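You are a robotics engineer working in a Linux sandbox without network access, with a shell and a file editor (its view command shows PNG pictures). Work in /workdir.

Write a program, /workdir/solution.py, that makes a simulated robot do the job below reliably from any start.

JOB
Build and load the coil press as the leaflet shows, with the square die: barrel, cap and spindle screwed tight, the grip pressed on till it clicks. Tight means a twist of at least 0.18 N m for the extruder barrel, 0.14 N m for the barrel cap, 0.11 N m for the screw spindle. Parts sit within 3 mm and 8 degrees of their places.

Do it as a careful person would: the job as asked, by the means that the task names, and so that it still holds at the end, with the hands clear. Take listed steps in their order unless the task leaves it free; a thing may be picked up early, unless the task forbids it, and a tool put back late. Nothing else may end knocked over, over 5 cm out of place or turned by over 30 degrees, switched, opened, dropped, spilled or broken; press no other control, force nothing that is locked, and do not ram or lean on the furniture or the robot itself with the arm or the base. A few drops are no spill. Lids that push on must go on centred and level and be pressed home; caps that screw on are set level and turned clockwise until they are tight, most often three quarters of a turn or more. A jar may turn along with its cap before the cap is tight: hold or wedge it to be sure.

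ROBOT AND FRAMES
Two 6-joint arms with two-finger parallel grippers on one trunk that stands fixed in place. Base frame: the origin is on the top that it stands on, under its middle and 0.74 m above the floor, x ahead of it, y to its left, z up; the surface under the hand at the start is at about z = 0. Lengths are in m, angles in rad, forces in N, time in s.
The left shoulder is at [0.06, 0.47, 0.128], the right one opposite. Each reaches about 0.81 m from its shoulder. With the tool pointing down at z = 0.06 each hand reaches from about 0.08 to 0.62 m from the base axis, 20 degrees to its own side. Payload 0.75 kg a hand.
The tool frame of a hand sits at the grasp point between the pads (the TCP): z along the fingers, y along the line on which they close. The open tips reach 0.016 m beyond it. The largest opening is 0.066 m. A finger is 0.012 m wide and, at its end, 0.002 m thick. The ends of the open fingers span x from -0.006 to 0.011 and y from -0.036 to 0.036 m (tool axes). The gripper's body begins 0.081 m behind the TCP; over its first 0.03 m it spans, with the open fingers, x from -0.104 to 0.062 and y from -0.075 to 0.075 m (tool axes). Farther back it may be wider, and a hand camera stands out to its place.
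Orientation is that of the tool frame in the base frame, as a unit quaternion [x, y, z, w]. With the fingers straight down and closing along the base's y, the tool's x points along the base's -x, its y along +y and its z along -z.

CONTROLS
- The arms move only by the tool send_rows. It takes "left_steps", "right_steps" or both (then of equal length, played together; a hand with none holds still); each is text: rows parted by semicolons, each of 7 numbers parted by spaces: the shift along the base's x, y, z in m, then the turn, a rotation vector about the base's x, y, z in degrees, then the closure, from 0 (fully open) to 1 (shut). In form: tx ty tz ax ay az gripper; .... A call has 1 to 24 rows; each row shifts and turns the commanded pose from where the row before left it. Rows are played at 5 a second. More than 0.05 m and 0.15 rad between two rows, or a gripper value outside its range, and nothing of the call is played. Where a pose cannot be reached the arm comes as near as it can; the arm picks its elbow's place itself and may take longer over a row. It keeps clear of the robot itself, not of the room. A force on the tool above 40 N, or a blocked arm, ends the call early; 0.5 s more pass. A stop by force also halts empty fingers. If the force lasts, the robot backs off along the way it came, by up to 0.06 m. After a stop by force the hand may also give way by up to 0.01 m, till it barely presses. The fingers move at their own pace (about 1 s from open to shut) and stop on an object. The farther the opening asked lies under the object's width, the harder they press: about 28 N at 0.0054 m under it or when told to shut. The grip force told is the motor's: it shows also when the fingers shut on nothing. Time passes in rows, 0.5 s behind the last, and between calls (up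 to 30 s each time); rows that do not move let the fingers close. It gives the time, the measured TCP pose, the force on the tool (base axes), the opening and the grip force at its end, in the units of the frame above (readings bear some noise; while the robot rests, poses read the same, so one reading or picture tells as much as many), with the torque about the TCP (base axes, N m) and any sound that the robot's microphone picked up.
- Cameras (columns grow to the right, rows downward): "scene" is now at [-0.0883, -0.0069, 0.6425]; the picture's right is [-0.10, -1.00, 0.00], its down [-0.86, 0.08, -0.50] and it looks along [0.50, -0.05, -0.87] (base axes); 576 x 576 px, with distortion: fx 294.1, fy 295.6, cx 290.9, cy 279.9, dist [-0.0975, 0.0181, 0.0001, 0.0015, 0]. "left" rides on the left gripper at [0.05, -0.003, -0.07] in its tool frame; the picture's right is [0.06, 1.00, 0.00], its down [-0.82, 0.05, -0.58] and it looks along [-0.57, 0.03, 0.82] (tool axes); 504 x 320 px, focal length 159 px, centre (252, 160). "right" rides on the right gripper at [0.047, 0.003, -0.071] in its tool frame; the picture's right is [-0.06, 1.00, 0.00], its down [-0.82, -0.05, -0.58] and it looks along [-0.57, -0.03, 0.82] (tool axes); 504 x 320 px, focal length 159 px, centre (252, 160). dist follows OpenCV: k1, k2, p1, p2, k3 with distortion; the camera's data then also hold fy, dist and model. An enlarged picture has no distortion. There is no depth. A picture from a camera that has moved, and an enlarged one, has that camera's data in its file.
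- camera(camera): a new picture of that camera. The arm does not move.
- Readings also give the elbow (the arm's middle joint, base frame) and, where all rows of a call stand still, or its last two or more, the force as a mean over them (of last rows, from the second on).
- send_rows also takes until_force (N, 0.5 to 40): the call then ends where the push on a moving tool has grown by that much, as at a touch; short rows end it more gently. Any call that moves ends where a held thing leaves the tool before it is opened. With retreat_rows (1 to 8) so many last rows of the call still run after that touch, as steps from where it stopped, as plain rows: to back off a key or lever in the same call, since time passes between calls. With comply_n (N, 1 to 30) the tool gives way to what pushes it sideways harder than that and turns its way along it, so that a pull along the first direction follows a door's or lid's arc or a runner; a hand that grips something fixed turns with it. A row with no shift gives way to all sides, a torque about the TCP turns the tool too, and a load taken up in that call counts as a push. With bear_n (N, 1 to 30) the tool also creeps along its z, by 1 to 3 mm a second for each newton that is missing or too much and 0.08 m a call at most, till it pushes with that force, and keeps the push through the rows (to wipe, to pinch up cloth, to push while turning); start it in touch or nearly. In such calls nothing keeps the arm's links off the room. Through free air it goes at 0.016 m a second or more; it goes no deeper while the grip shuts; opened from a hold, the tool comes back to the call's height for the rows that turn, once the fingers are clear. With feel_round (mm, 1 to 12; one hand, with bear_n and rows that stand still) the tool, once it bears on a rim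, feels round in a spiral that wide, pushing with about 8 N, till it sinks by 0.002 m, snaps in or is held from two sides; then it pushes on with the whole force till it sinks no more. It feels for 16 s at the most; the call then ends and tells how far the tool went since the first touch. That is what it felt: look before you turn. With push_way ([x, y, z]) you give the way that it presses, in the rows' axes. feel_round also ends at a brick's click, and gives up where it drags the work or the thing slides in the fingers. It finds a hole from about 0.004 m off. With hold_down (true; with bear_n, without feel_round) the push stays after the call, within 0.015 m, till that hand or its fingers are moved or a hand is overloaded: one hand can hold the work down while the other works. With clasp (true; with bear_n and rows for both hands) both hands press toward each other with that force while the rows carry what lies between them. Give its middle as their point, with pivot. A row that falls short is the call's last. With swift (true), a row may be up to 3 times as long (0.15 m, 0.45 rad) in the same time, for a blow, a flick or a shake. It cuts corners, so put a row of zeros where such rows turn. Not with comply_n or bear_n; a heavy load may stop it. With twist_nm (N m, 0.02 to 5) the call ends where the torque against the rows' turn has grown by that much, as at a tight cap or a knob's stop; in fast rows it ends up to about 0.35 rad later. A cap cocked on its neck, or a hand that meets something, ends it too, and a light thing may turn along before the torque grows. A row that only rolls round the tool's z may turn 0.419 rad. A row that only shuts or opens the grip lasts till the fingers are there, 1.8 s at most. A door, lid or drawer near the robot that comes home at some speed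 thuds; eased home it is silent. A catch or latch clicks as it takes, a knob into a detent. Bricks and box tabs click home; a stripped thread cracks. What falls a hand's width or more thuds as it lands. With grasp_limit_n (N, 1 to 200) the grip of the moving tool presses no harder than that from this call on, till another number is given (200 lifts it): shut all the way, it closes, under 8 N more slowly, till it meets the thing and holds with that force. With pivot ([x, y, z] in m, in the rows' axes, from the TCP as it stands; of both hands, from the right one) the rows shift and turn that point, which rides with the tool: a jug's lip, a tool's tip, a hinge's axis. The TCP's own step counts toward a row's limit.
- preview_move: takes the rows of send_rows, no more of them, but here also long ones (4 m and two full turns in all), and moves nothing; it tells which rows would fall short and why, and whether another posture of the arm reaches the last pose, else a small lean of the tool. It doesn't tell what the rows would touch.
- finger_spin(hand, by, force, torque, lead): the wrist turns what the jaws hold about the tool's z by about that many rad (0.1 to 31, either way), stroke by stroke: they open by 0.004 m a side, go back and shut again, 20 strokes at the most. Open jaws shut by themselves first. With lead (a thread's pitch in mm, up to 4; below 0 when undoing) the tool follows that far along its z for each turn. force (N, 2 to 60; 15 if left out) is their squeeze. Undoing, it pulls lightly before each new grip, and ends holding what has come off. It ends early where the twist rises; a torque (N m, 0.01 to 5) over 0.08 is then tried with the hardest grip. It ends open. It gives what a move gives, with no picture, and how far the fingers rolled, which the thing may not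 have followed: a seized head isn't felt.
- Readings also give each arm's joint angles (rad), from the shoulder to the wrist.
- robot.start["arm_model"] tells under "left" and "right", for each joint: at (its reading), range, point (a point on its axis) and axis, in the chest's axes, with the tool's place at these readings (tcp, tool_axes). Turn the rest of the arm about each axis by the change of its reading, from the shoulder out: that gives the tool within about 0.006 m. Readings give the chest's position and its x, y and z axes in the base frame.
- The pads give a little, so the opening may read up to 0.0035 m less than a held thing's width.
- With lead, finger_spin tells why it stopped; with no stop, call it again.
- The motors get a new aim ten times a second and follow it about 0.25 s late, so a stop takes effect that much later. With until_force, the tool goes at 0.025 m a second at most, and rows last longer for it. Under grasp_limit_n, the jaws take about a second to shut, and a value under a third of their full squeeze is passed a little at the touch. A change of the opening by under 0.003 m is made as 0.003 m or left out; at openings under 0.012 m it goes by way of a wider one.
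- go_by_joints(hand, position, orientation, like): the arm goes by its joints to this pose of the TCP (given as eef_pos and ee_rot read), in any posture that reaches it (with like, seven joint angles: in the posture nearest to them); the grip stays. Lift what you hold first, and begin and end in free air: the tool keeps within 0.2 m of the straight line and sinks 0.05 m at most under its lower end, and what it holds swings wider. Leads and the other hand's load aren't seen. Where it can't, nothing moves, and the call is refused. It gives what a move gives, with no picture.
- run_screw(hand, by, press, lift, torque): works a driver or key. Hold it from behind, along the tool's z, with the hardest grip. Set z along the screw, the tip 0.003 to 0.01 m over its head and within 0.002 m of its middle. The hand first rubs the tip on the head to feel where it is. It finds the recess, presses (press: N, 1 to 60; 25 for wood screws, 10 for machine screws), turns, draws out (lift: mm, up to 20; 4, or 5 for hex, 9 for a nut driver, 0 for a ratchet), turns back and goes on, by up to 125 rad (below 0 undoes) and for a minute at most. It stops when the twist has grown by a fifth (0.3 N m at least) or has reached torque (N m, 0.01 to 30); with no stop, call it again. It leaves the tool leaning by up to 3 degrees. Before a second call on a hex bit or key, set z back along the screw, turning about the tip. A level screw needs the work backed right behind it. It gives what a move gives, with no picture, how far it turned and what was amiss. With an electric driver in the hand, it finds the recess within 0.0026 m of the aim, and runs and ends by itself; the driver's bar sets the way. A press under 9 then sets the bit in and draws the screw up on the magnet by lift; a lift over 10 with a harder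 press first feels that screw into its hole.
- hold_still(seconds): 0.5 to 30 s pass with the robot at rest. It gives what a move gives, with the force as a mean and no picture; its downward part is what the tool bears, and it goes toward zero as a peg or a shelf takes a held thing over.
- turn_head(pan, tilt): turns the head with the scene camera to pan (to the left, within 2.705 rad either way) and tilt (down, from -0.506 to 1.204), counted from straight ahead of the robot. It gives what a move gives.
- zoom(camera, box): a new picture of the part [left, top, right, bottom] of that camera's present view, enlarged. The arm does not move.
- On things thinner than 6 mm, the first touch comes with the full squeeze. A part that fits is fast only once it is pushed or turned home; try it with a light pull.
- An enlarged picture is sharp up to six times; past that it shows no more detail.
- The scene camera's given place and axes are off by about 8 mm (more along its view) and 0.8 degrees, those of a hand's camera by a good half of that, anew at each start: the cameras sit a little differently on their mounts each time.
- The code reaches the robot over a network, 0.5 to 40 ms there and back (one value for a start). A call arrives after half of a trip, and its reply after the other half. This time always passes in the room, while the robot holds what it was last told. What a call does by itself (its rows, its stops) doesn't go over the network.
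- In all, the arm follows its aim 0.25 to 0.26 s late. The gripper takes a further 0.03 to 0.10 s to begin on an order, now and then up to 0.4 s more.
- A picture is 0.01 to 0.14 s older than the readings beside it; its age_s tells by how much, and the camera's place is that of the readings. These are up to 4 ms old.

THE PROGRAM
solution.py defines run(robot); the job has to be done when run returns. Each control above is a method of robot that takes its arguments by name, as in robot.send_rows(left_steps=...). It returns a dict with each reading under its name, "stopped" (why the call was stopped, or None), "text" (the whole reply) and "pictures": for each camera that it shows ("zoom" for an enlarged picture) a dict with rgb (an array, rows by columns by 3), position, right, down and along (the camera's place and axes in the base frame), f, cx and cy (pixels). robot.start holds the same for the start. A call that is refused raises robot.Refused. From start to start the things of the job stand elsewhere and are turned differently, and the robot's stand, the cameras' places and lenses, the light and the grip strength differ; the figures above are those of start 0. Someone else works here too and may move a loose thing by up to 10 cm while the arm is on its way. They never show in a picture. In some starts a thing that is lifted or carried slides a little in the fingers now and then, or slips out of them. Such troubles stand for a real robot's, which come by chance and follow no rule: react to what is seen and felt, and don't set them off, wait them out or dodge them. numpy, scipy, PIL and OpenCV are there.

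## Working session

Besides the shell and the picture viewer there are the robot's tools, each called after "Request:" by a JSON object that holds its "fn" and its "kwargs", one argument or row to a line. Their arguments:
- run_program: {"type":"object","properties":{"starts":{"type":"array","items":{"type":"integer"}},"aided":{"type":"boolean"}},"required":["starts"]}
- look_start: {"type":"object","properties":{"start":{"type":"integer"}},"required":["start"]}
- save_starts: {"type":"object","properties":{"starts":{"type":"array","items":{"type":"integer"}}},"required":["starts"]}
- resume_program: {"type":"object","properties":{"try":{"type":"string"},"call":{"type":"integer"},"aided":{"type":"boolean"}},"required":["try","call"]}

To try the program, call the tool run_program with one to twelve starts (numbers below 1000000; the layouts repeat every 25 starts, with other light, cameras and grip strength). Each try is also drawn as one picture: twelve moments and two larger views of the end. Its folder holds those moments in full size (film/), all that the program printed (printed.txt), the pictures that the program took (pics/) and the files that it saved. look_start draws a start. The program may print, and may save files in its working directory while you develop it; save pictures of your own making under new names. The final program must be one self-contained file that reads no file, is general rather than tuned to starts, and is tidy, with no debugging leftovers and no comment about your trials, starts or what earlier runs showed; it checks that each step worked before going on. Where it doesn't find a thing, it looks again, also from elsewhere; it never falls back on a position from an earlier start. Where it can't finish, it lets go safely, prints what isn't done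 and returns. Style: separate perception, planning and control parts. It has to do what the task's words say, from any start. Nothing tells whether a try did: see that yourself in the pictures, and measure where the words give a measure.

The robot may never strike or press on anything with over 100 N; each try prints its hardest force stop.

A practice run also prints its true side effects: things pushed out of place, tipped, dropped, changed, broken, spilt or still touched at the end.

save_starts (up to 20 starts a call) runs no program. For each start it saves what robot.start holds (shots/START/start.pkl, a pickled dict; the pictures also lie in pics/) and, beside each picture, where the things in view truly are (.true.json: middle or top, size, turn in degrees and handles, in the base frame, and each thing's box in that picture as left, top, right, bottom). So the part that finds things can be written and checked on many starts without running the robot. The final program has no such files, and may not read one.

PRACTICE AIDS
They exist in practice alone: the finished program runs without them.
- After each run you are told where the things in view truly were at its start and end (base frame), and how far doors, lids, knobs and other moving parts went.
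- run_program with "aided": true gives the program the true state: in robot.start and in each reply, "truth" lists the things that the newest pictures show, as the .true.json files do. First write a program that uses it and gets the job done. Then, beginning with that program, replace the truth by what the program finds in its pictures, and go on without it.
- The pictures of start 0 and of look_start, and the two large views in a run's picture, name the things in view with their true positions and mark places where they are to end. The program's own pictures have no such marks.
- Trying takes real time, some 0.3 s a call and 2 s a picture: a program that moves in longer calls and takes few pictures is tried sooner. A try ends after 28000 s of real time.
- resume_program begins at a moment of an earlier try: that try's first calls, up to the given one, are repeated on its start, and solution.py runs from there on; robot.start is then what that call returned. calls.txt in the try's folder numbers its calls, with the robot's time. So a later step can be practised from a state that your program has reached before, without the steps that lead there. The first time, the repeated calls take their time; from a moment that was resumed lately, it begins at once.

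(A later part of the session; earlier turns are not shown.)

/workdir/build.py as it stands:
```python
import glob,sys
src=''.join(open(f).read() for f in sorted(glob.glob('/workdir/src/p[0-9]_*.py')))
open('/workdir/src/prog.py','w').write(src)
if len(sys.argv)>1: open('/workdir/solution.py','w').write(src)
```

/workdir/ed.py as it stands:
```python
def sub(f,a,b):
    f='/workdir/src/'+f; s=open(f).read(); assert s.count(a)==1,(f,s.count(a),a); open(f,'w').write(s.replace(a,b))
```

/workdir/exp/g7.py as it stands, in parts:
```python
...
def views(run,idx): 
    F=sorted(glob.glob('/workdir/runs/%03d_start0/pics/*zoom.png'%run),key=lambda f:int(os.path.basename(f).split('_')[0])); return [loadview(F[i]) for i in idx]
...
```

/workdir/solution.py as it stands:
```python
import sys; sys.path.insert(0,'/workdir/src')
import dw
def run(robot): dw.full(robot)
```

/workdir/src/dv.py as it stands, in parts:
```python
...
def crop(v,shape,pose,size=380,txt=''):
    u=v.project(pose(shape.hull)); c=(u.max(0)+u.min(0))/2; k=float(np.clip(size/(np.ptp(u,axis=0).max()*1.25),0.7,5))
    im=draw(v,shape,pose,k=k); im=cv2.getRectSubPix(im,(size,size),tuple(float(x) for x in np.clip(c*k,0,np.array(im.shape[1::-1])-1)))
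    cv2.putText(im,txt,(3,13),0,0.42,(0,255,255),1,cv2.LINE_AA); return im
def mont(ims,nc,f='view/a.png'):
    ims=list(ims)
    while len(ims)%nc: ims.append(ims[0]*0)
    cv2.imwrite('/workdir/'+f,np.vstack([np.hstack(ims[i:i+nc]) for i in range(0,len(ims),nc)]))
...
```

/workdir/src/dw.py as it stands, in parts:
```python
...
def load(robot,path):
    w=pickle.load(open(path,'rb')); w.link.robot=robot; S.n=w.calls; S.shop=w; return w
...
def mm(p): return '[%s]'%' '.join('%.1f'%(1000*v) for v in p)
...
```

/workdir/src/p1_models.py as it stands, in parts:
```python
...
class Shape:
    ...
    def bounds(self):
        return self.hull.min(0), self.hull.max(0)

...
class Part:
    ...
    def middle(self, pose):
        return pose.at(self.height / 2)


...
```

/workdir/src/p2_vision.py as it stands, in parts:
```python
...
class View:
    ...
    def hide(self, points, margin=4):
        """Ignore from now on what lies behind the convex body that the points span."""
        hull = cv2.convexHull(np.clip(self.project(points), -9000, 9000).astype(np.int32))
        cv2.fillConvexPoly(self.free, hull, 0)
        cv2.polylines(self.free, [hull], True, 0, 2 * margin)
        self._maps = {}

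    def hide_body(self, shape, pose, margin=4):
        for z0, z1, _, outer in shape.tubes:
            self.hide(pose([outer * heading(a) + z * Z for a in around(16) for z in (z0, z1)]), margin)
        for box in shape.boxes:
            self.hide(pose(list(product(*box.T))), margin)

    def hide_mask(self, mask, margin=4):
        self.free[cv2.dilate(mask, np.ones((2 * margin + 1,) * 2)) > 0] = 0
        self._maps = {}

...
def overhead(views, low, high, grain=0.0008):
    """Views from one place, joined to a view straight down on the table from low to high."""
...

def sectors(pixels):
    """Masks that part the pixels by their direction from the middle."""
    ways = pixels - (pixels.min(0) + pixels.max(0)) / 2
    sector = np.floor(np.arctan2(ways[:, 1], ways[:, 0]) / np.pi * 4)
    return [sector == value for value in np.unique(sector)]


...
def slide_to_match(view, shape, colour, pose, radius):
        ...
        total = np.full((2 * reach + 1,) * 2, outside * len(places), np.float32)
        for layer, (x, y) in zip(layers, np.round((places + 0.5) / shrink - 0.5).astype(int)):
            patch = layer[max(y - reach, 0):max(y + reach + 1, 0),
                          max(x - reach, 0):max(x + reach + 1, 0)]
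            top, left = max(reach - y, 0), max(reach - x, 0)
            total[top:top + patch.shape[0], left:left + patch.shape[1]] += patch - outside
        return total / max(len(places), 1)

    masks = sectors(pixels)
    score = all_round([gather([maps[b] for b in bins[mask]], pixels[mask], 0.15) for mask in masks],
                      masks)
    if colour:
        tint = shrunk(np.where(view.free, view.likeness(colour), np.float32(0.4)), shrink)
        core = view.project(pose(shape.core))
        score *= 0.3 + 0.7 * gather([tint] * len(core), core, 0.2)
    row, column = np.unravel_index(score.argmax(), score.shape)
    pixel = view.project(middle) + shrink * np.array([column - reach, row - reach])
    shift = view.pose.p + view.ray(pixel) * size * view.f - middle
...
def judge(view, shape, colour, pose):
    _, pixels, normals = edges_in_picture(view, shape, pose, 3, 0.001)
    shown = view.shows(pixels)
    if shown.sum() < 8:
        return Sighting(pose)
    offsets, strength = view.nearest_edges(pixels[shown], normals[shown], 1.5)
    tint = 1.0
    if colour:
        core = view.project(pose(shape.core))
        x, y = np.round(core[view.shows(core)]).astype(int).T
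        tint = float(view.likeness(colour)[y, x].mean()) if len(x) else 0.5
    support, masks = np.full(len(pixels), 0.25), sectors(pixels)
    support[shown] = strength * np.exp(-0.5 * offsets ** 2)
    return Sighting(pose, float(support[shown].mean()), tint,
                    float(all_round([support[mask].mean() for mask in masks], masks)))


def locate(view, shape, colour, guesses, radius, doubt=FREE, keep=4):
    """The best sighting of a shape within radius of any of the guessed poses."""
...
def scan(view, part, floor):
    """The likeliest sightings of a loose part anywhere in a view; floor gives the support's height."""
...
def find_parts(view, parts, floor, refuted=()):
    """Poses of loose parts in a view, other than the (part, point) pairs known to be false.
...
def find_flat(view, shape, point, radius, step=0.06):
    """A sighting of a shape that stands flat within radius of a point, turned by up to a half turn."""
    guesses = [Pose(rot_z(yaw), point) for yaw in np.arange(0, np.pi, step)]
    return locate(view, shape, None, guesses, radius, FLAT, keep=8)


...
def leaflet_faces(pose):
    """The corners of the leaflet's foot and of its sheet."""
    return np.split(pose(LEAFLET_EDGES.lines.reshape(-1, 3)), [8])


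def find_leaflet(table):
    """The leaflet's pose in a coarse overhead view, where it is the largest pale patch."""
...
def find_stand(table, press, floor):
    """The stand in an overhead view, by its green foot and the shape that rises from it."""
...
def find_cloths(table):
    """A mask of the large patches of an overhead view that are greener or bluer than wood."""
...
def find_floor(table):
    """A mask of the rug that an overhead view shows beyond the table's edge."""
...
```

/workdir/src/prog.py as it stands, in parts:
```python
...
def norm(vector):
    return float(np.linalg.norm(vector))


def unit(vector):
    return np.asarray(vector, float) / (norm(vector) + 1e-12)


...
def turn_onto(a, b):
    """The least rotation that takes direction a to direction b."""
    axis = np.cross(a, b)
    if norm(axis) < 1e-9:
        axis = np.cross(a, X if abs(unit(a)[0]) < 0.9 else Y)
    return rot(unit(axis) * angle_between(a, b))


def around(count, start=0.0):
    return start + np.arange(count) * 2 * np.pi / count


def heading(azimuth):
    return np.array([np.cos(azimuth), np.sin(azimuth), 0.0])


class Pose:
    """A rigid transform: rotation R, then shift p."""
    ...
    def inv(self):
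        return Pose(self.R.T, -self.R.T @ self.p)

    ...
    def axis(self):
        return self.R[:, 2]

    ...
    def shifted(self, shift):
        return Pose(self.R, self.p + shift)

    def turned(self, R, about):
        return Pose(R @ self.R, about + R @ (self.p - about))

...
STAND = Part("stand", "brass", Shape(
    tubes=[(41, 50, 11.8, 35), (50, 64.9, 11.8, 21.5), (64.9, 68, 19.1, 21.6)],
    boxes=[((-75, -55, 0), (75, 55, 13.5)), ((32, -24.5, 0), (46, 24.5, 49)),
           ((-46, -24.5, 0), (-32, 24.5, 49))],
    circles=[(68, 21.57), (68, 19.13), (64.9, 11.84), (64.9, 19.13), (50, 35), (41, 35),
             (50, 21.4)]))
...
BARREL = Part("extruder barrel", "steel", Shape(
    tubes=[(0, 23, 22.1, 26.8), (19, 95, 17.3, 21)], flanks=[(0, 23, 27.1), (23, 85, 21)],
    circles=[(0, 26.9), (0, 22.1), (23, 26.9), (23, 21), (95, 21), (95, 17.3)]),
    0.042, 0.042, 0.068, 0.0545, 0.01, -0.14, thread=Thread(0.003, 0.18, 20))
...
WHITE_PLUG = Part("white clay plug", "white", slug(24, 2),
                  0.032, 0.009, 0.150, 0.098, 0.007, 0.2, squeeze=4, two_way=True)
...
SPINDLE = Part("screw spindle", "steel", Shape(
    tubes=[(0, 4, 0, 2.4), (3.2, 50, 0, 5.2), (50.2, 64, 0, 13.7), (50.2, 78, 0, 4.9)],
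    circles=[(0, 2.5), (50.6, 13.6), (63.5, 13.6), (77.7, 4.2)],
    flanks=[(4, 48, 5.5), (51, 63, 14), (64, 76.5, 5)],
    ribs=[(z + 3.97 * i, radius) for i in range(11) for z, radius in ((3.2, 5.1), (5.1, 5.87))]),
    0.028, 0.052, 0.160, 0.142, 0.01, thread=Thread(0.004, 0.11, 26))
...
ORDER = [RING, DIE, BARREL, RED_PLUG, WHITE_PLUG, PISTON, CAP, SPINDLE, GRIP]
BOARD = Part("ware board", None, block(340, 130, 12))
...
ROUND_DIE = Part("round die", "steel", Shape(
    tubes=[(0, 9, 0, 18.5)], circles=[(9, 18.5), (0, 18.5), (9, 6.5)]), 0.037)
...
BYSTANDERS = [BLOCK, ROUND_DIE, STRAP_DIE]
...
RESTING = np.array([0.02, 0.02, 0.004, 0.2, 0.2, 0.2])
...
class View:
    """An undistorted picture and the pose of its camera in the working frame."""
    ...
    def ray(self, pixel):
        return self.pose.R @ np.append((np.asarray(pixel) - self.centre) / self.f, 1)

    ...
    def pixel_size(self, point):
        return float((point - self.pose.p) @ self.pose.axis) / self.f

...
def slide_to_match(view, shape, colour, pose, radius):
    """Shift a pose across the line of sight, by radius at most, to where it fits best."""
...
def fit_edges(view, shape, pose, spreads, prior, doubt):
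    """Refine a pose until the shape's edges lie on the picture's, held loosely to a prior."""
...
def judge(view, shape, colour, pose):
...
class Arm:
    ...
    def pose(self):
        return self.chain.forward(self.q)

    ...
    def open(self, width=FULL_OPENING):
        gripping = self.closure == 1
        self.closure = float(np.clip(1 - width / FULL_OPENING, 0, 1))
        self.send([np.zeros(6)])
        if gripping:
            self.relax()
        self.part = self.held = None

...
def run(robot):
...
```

View /workdir/view/a.png

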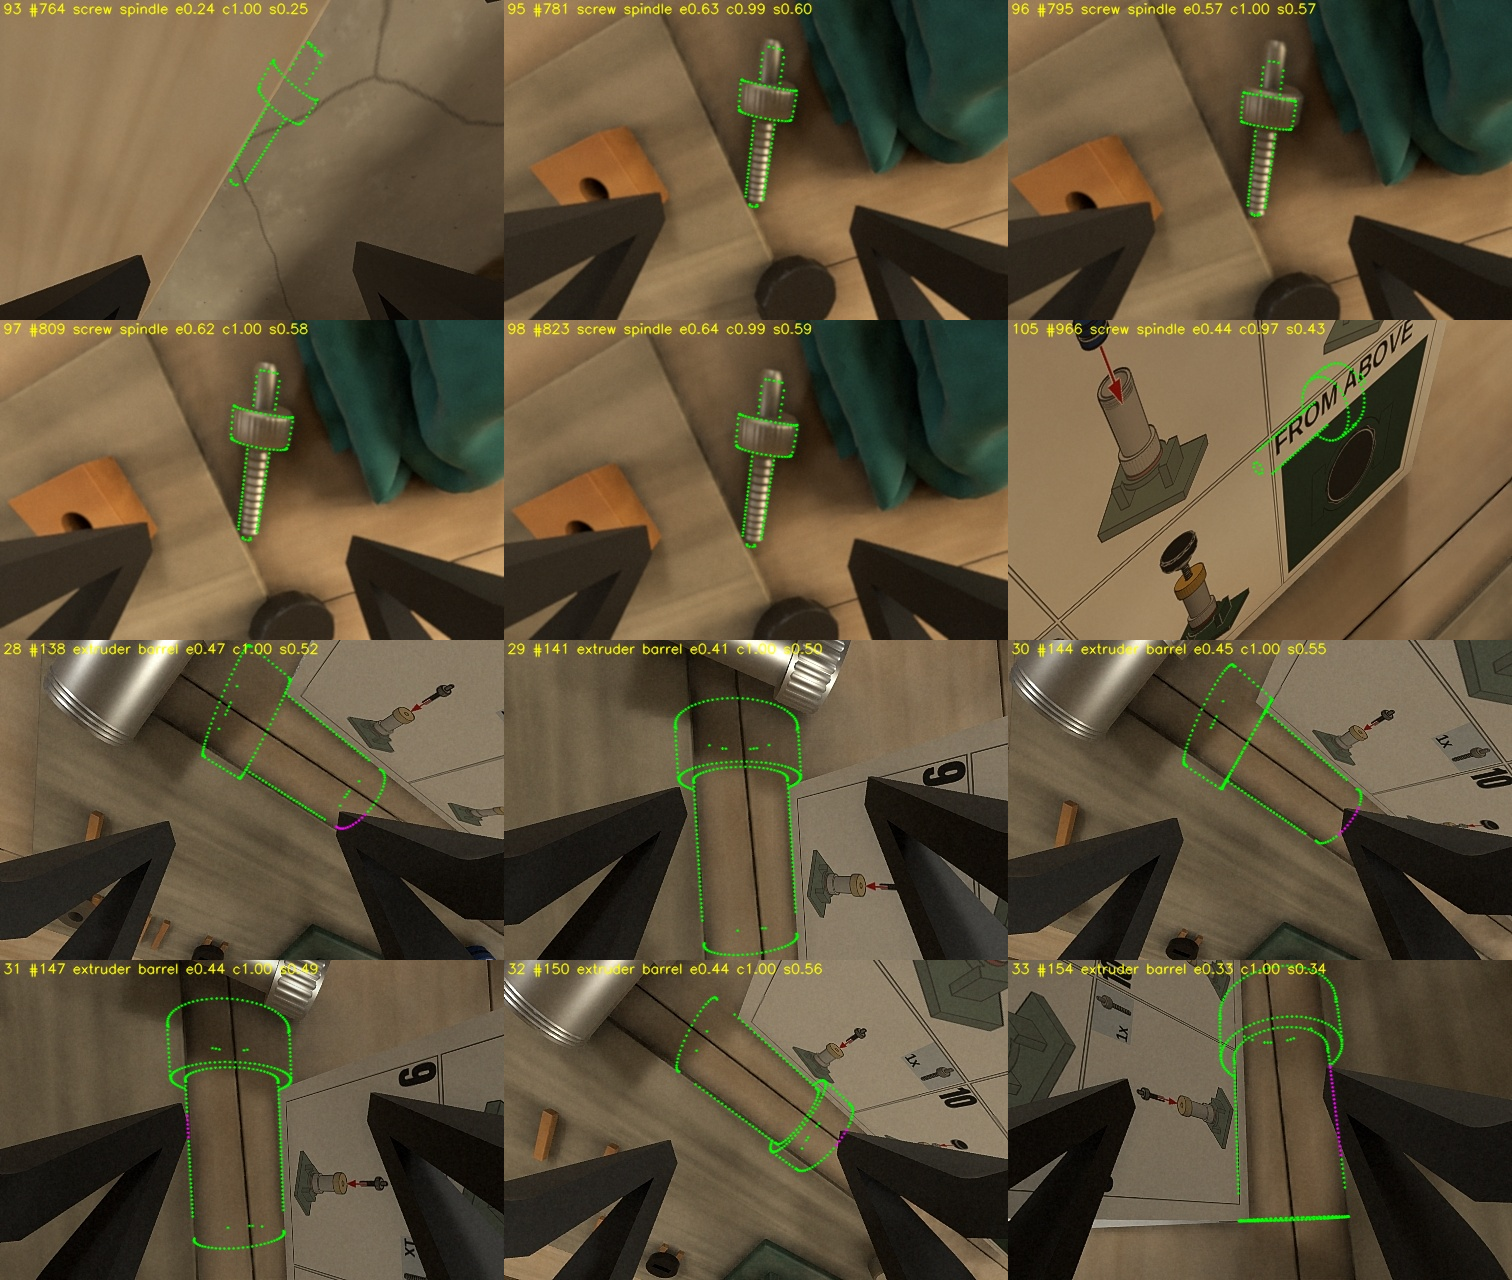

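View /workdir/runs/047_start0/survey18.jpg

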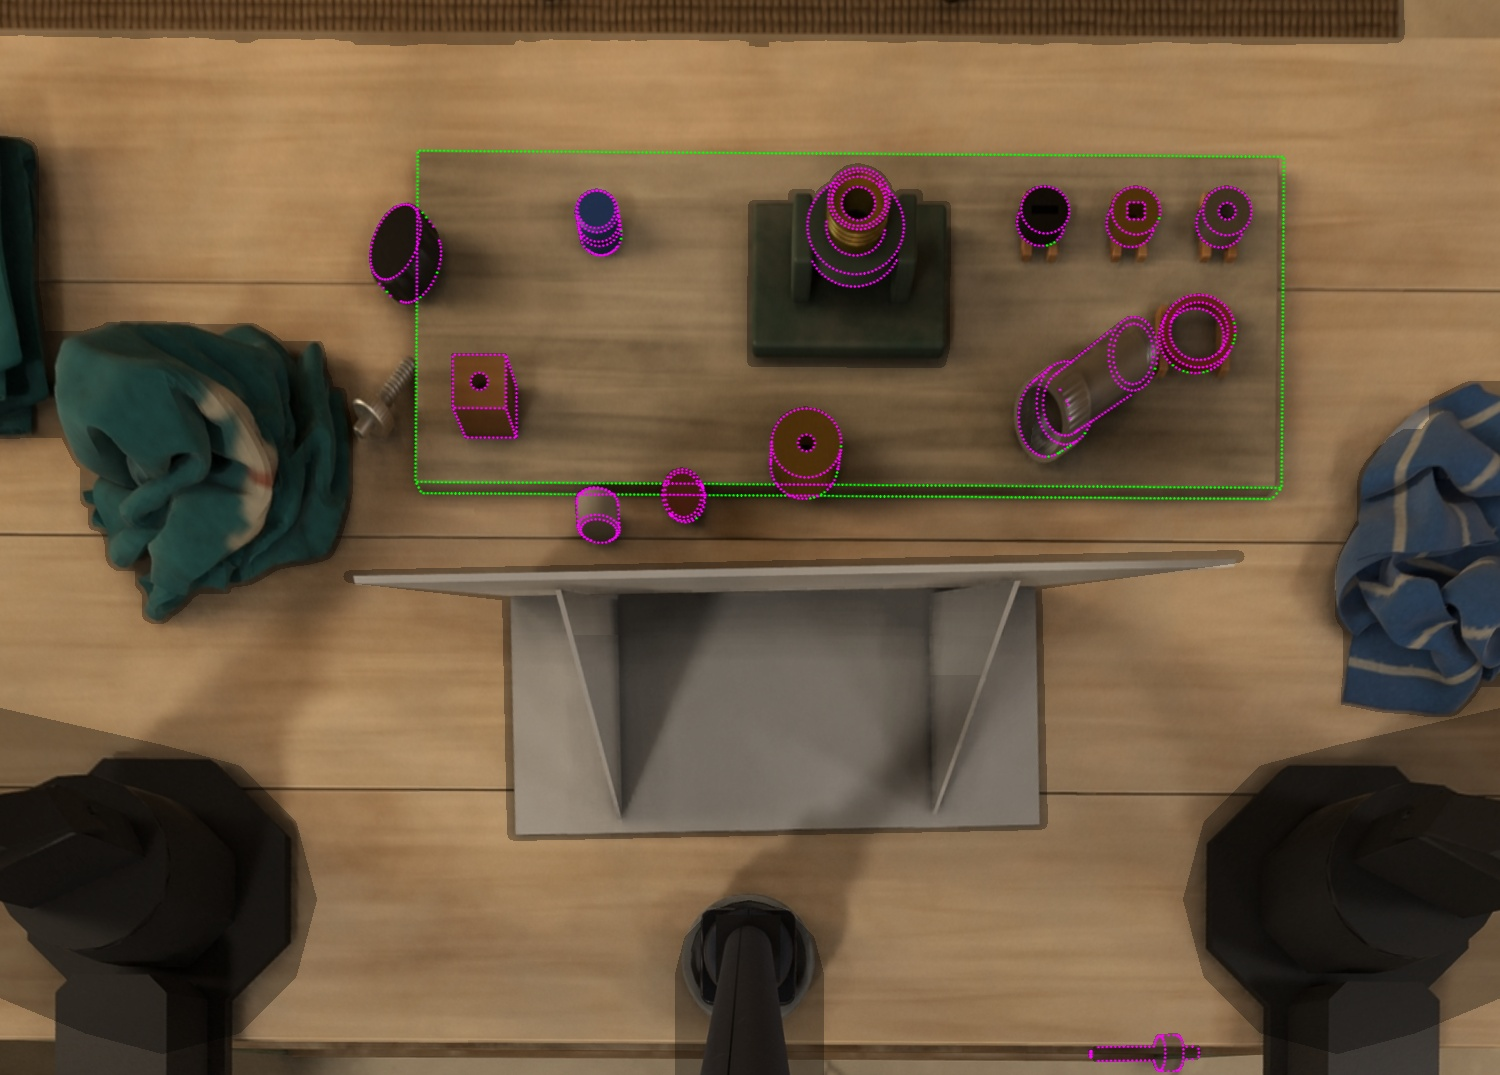

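```bash
cd /workdir && cat exp/h4.py; ls runs/047_start0/pics | head -30 | tr '\n' ' '; du -sh runs; df -h /workdir | tail -1
```

```text
import sys; sys.path.insert(0,'/workdir/src')
from dv import *
ims=[]; import prog; SC=[]; _s=prog.scan
def sc(v,p,*a):
    r=_s(v,p,*a); SC.append((p,r)); return r
prog.scan=sc
for s in (0,3,8,10,15,17):
    v0=pickle.load(open(f'runs/033_start{s}/table.pkl','rb'))
    T={t['name']:t for t in json.load(open(f'shots/{s}/pics/000_scene.true.json'))['things']}
    t=time.time()
    lo,hi=(-0.02,-0.6),(0.8,0.6)
    v=overhead([v0],lo,hi); c=overhead([v0],lo,hi,0.003)
    Lp=find_leaflet(c)
    for u in (v,c):
        for f in leaflet_faces(Lp): u.hide(f,3)
    B=find_flat(c,BOARD.shape,np.array([.39,0,0]),.33); B=locate(v,BOARD.shape,None,[B.pose],.005); 
    eye=v0.pose.p; R=turn_onto(B.pose.axis,Z); fix=Pose().turned(R,eye); fix=fix.shifted(-fix(B.pose.p)[2]*Z); v0.pose=fix@v0.pose; Bp=fix@B.pose
    v=overhead([v0],lo,hi); c=overhead([v0],lo,hi,0.003)
    floor=lambda p: BOARD.height*bool((np.abs(Bp.inv(p)[:2])<BOARD.shape.bounds[1][:2]).all())
    Lp=find_leaflet(c)
    for f in leaflet_faces(Lp): v.hide(f,6)
    S=find_stand(v,STAND.shape,floor)
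    v.hide_body(STAND.shape,S.pose)
    for y in (-.47,.47): v.hide(np.array([[.05,y,z]+r*heading(a) for a in around(12) for z,r in ((0,.125),(.2,.07))]))
    v.hide(np.array([[x,0,0]+.056*heading(a) for a in around(12) for x in (0,-.15)]))
    v.hide_mask(find_cloths(v)|find_floor(v)); t1=time.time(); free=v.free.copy()
    SC.clear(); pl=find_parts(v,ORDER+BYSTANDERS,floor); t2=time.time(); v.free=free
    e0=S.pose.p-T['extruder stand']['centre']; e0[2]=0
    print(s,'stand',e0*1000,'board',(Bp.p-T['coil press ware board']['centre']-e0)[:2]*1000,'leaf',(Lp.p-T['coil press leaflet']['centre']-e0)[:2]*1000,'t %.0f %.0f'%(t1-t,t2-t1))
    im=draw(v,BOARD.shape,Bp,k=.6); o=[]
    im[cv2.resize(free,im.shape[1::-1])==0]//=2
    for p in ORDER+BYSTANDERS:
        if p in pl: draw(v,p.shape,pl[p],im,.6)
        o.append('%s %s %.2f'%(p.name.split()[-1][:4],np.round((p.middle(pl[p])-e0-T[p.name]['centre'])*1000).astype(int) if p in pl and p.name in T else p in pl,judge(v,p.shape,p.colour,pl[p]).score if p in pl else 0))
    print('   ','; '.join(o))
    ims.append(im)
    for p,r in SC:
        if p in (BARREL,SPINDLE): print('      ',p.name[-6:],[(int(1000*norm(p.middle(x.pose)-e0-T[p.name]['centre'])),round(x.score,2)) for x in r])
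mont(ims,2)
000_left.json 000_left.png 000_right.json 000_right.png 000_scene.json 000_scene.png 002_scene.json 002_scene.png 009_zoom.json 009_zoom.png 010_zoom.json 010_zoom.png 011_zoom.json 011_zoom.png 012_zoom.json 012_zoom.png 013_zoom.json 013_zoom.png 014_zoom.json 014_zoom.png 015_zoom.json 015_zoom.png 017_zoom.json 017_zoom.png 018_zoom.json 018_zoom.png 019_zoom.json 019_zoom.png 020_zoom.json 020_zoom.png 994M	runs
/dev/vda        252G  2.6G   79G   4% /
```

```bash
cd /workdir && cat > src/off.py <<'EOF'
"""Offline replay of saved views."""
from dw import *
def rundir(p): return sorted(glob.glob('/workdir/runs/%s*'%p))[0]
def getview(run,i):
    d=pickle.load(open(rundir(run)+'/v/%03d.pkl'%i,'rb')); rgb=cv2.imdecode(d['jpg'],1)
    v=View(dict(rgb=rgb,f=d['f'],cx=d['centre'][0]+.5,cy=d['centre'][1]+.5),d['pose']); v.free=np.unpackbits(d['free'])[:v.free.size].reshape(v.free.shape)
    return v,d
def picview(f):
    j=json.load(open(f[:-4]+'.json')); j['rgb']=cv2.imread(f)[:,:,::-1].copy(); return j
EOF
cat > exp/k1.py <<'EOF'
import sys; sys.path.insert(0,'/workdir/src')
from off import *
ims=[]
for i in (95,96,97):
    v,d=getview('047_start0',i); P=d['result'].pose; part=d['part']; eye=v.pose.p
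    for dz in (-.02,-.01,-.005,0,.005,.01):
        m=part.middle(P); ray=m-eye; t=(0.012-0.0035+dz-m[2])/ray[2]; ax=unit(P.axis*[1,1,0]); G=Pose(turn_onto(Z,unit(ax+.16*Z)),m+t*ray-unit(ax+.16*Z)*.039)
        _,G=slide_to_match(v,part.shape,None,G,.006); s=judge(v,part.shape,None,fit_edges(v,part.shape,G,np.geomspace(2.5,1.3,5),G,RESTING))
        print(i,dz,mm(part.middle(s.pose)),np.round(s.pose.axis,2),'%.2f %.2f'%(s.edges,s.all_round),v.pixel_size(m))
        if i==95: ims.append(crop(v,part.shape,s.pose,480,'%.3f'%dz))
mont(ims,3)
EOF
python exp/k1.py
```

```text
95 -0.02 [452.5 284.7 -12.9] [-0.86  0.5   0.14] 0.57 0.47 0.0005480089059055034
95 -0.01 [451.0 286.0 -2.7] [-0.84  0.51  0.19] 0.57 0.52 0.0005480089059055034
95 -0.005 [450.4 286.5 1.0] [-0.83  0.51  0.23] 0.56 0.54 0.0005480089059055034
95 0 [452.3 285.0 3.4] [-0.85  0.52  0.06] 0.63 0.59 0.0005480089059055034
95 0.005 [451.9 285.4 5.7] [-0.85  0.51  0.1 ] 0.61 0.56 0.0005480089059055034
95 0.01 [450.7 285.1 13.8] [-0.87  0.48  0.1 ] 0.47 0.43 0.0005480089059055034
96 -0.02 [453.0 285.2 -14.7] [-0.87  0.48  0.15] 0.55 0.47 0.0005678539817336969
96 -0.01 [451.6 286.3 -2.5] [-0.85  0.5   0.18] 0.53 0.48 0.0005678539817336969
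96 -0.005 [450.2 286.2 2.0] [-0.86  0.47  0.21] 0.52 0.35 0.0005678539817336969
96 0 [452.0 285.5 5.9] [-0.86  0.51  0.1 ] 0.59 0.55 0.0005678539817336969
96 0.005 [451.0 286.0 10.1] [-0.85  0.49  0.16] 0.55 0.48 0.0005678539817336969
96 0.01 [450.8 285.4 13.2] [-0.86  0.5   0.1 ] 0.48 0.44 0.0005678539817336969
97 -0.02 [453.9 284.7 -14.0] [-0.86  0.5   0.12] 0.54 0.47 0.0005134896390148165
97 -0.01 [451.4 286.2 -4.0] [-0.84  0.5   0.2 ] 0.53 0.46 0.0005134896390148165
97 -0.005 [450.4 286.2 1.1] [-0.85  0.48  0.21] 0.53 0.39 0.0005134896390148165
97 0 [452.2 285.4 5.3] [-0.85  0.51  0.1 ] 0.60 0.56 0.0005134896390148165
97 0.005 [451.3 285.9 9.7] [-0.85  0.5   0.16] 0.55 0.47 0.0005134896390148165
97 0.01 [450.8 285.0 14.1] [-0.87  0.48  0.13] 0.47 0.42 0.0005134896390148165
```

View /workdir/view/a.png

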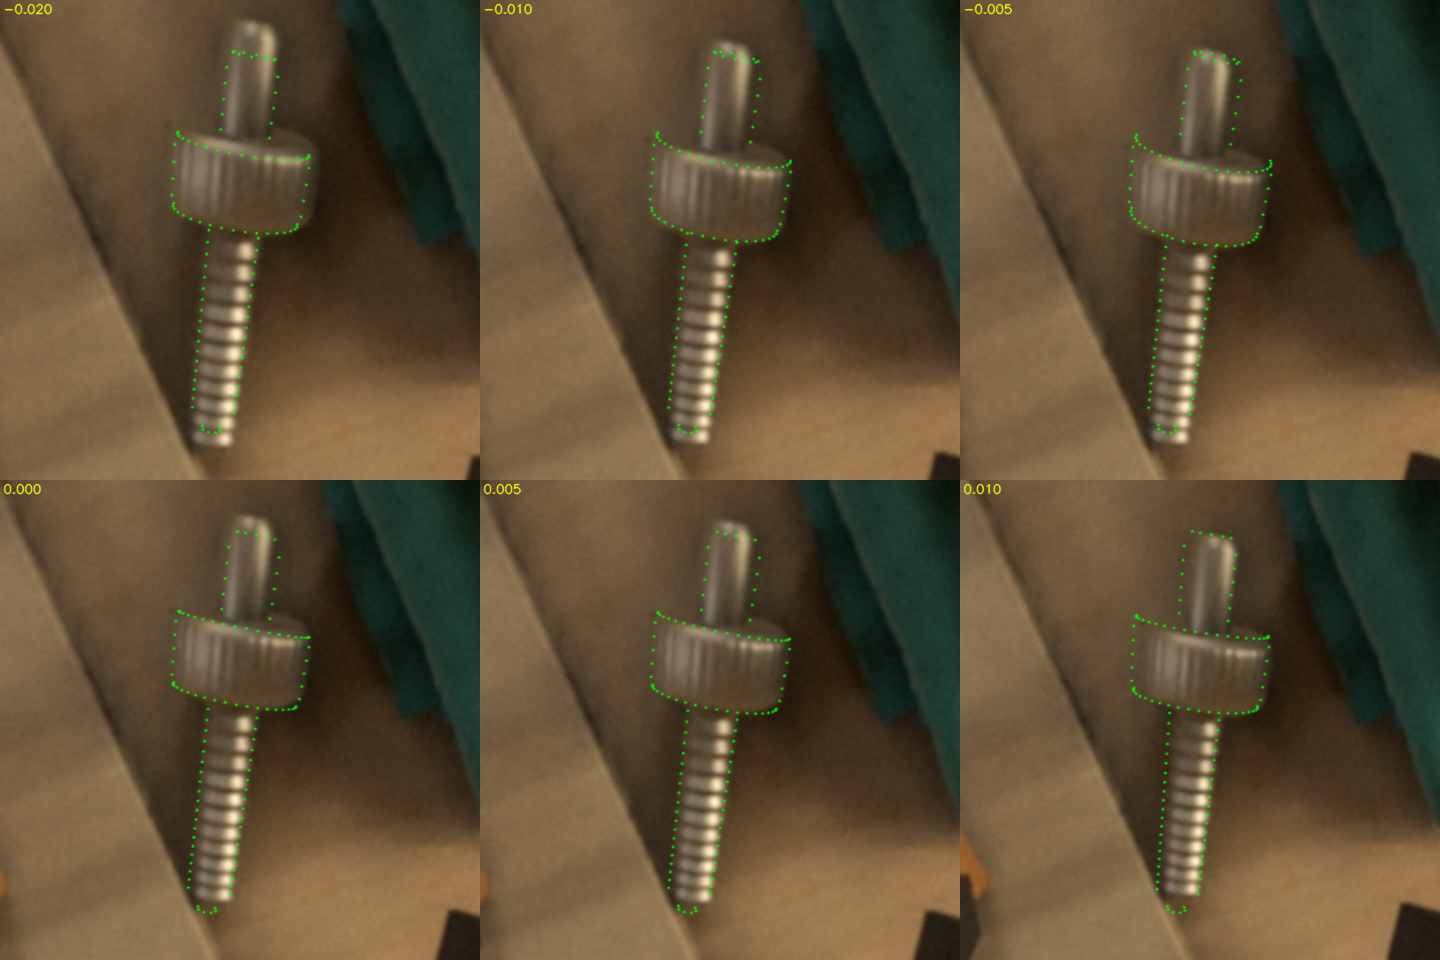

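```bash
cd /workdir && python - <<'EOF'
from ed import sub
sub('p2_vision.py','''def sectors(pixels):
    """Masks that part the pixels by their direction from the middle."""
    ways = pixels - (pixels.min(0) + pixels.max(0)) / 2
    sector = np.floor(np.arctan2(ways[:, 1], ways[:, 0]) / np.pi * 4)
    return [sector == value for value in np.unique(sector)]
''','''def sectors(pixels, normals):
    """Masks that part edge pixels by their direction from the middle and by the way they run."""
    ways = pixels - (pixels.min(0) + pixels.max(0)) / 2
    along = np.linalg.eigh(np.cov(ways.T))[1][:, 1]
    axes = np.column_stack([along, along[::-1] * [1, -1]])
    ways = ways @ axes / (np.abs(ways @ axes).max(0) + 1e-9)
    sector = np.round(np.arctan2(ways[:, 1], ways[:, 0]) / np.pi * 4) % 8
    if MODE: sector += 8 * (np.abs(normals @ along) > 0.6)
    return [sector == value for value in np.unique(sector)]
MODE = 1
''')
sub('p2_vision.py','    masks = sectors(pixels)\n','    masks = sectors(pixels, normals)\n')
sub('p2_vision.py','0.25), sectors(pixels)','0.25), sectors(pixels, normals)')
EOF
python build.py; cat > exp/k2.py <<'EOF'
import sys; sys.path.insert(0,'/workdir/src')
from off import *
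new=prog.sectors
def old(pixels,normals):
    ways = pixels - (pixels.min(0) + pixels.max(0)) / 2
    sector = np.floor(np.arctan2(ways[:, 1], ways[:, 0]) / np.pi * 4)
    return [sector == value for value in np.unique(sector)]
s=int(sys.argv[1])
v0=pickle.load(open(f'runs/033_start{s}/table.pkl','rb'))
T={t['name']:t for t in json.load(open(f'shots/{s}/pics/000_scene.true.json'))['things']}
lo,hi=(-0.03,-0.6),(0.78,0.6)
v=overhead([v0],lo,hi); c=overhead([v0],lo,hi,0.003); Lp=find_leaflet(c)
for u in (v,c):
    for f in leaflet_faces(Lp): u.hide(f,3)
B=find_flat(c,BOARD.shape,np.array([.39,0,0]),.33); B=locate(v,BOARD.shape,None,[B.pose],.005)
eye=v0.pose.p; R=turn_onto(B.pose.axis,Z); fix=Pose().turned(R,eye); fix=fix.shifted(-fix(B.pose.p)[2]*Z); v0.pose=fix@v0.pose; Bp=fix@B.pose
v=overhead([v0],lo,hi); c=overhead([v0],lo,hi,0.003)
floor=lambda p: BOARD.height*bool((np.abs(Bp.inv(p)[:2])<BOARD.shape.bounds[1][:2]).all())
for f in leaflet_faces(find_leaflet(c)): v.hide(f,6)
S_=find_stand(v,STAND.shape,floor); v.hide_body(STAND.shape,S_.pose)
for y in (-.47,.47): v.hide(np.array([[.05,y,z]+r*heading(a) for a in around(12) for z,r in ((0,.125),(.2,.07))]))
v.hide(np.array([[x,0,0]+.056*heading(a) for a in around(12) for x in (0,-.15)]))
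v.hide_mask(find_cloths(v)|find_floor(v)); e0=S_.pose.p-T['extruder stand']['centre']; e0[2]=0
find_parts(v,[p for p in ORDER+BYSTANDERS if p not in (BARREL,SPINDLE,ROUND_DIE,WHITE_PLUG)],floor)
free=v.free.copy()
for mode in ('old',0,1):
    prog.sectors=old if mode=='old' else new; prog.MODE=mode; v.free=free.copy(); v._maps={}; o=[]
    for p in (WHITE_PLUG,BARREL,SPINDLE):
        r=scan(v,p,floor); e=[norm(p.middle(x.pose)-e0-T[p.name]['centre']) for x in r]
        t=[x for x,d in zip(r,e) if d<.025]; f=[x.score for x,d in zip(r,e) if d>=.025]
        b=max(t,key=lambda x:x.score) if t else None
        o.append('%s %.2f/%.2f az%.2f'%(p.name[-6:],b.score if t else 0,max(f),b.pose.axis[2] if t else 9))
        if t: v.hide_body(p.shape,b.pose,1)
    print(s,mode,' | '.join(o))
EOF
for s in 0 3 8 10 15 17; do echo $s; done | xargs -P2 -n1 env OMP_NUM_THREADS=1 python exp/k2.py
```

```text
0 old y plug 0.51/0.30 az0.03 | barrel 0.48/0.39 az0.91 | pindle 0.41/0.34 az0.15
0 0 y plug 0.50/0.28 az0.04 | barrel 0.45/0.37 az0.91 | pindle 0.43/0.37 az0.15
0 1 y plug 0.50/0.27 az0.04 | barrel 0.75/0.31 az-0.08 | pindle 0.43/0.36 az0.16
3 old y plug 0.59/0.27 az1.00 | barrel 0.58/0.50 az-0.04 | pindle 0.55/0.37 az0.19
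3 0 y plug 0.59/0.27 az1.00 | barrel 0.57/0.45 az-0.07 | pindle 0.54/0.35 az-0.03
3 1 y plug 0.59/0.25 az1.00 | barrel 0.53/0.43 az-0.07 | pindle 0.53/0.33 az-0.03
8 old y plug 0.69/0.34 az1.00 | barrel 0.43/0.35 az-0.00 | pindle 0.47/0.37 az0.20
8 0 y plug 0.69/0.32 az1.00 | barrel 0.29/0.25 az-0.13 | pindle 0.49/0.35 az0.18
8 1 y plug 0.69/0.31 az1.00 | barrel 0.39/0.38 az-0.07 | pindle 0.47/0.33 az0.18
10 old y plug 0.77/0.26 az1.00 | barrel 0.49/0.32 az-0.05 | pindle 0.53/0.31 az0.12
10 0 y plug 0.78/0.26 az1.00 | barrel 0.48/0.36 az-0.04 | pindle 0.53/0.32 az-0.01
10 1 y plug 0.76/0.25 az1.00 | barrel 0.45/0.35 az-0.04 | pindle 0.52/0.33 az0.18
15 old y plug 0.80/0.32 az1.00 | barrel 0.78/0.36 az-0.08 | pindle 0.51/0.31 az0.23
15 0 y plug 0.80/0.31 az1.00 | barrel 0.77/0.36 az-0.08 | pindle 0.51/0.34 az0.06
15 1 y plug 0.79/0.31 az1.00 | barrel 0.78/0.31 az-0.08 | pindle 0.48/0.30 az0.23
17 old y plug 0.75/0.23 az1.00 | barrel 0.71/0.43 az0.00 | pindle 0.52/0.32 az0.18
17 0 y plug 0.77/0.22 az1.00 | barrel 0.58/0.39 az-0.08 | pindle 0.53/0.31 az0.18
17 1 y plug 0.75/0.21 az1.00 | barrel 0.66/0.41 az0.00 | pindle 0.51/0.29 az0.18
```

```bash
cd /workdir && sed -e "s/^for mode in ('old',0,1):/ims=[]\nfor mode in (1,):/" -e "s/        if t: v.hide_body(p.shape,b.pose,1)/        if p is not WHITE_PLUG: ims+=[crop(v,p.shape,x.pose,250,'%d %.2f %.2f'%(s,x.score,x.edges)) for x in [b,max([x for x,d in zip(r,e) if d>=.025],key=lambda x:x.score)]]\n        if t: v.hide_body(p.shape,b.pose,1)/" exp/k2.py > exp/k3.py; echo "mont(ims,4,'view/k%d.png'%s)" >> exp/k3.py; for s in 3 8 10 17; do echo $s; done | xargs -P2 -n1 env OMP_NUM_THREADS=1 python exp/k3.py >/dev/null; python -c "
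import cv2,numpy as np
cv2.imwrite('view/a.png',np.vstack([cv2.imread('view/k%d.png'%s) for s in (3,8,10,17)]))"
```

```text
(no output)
```

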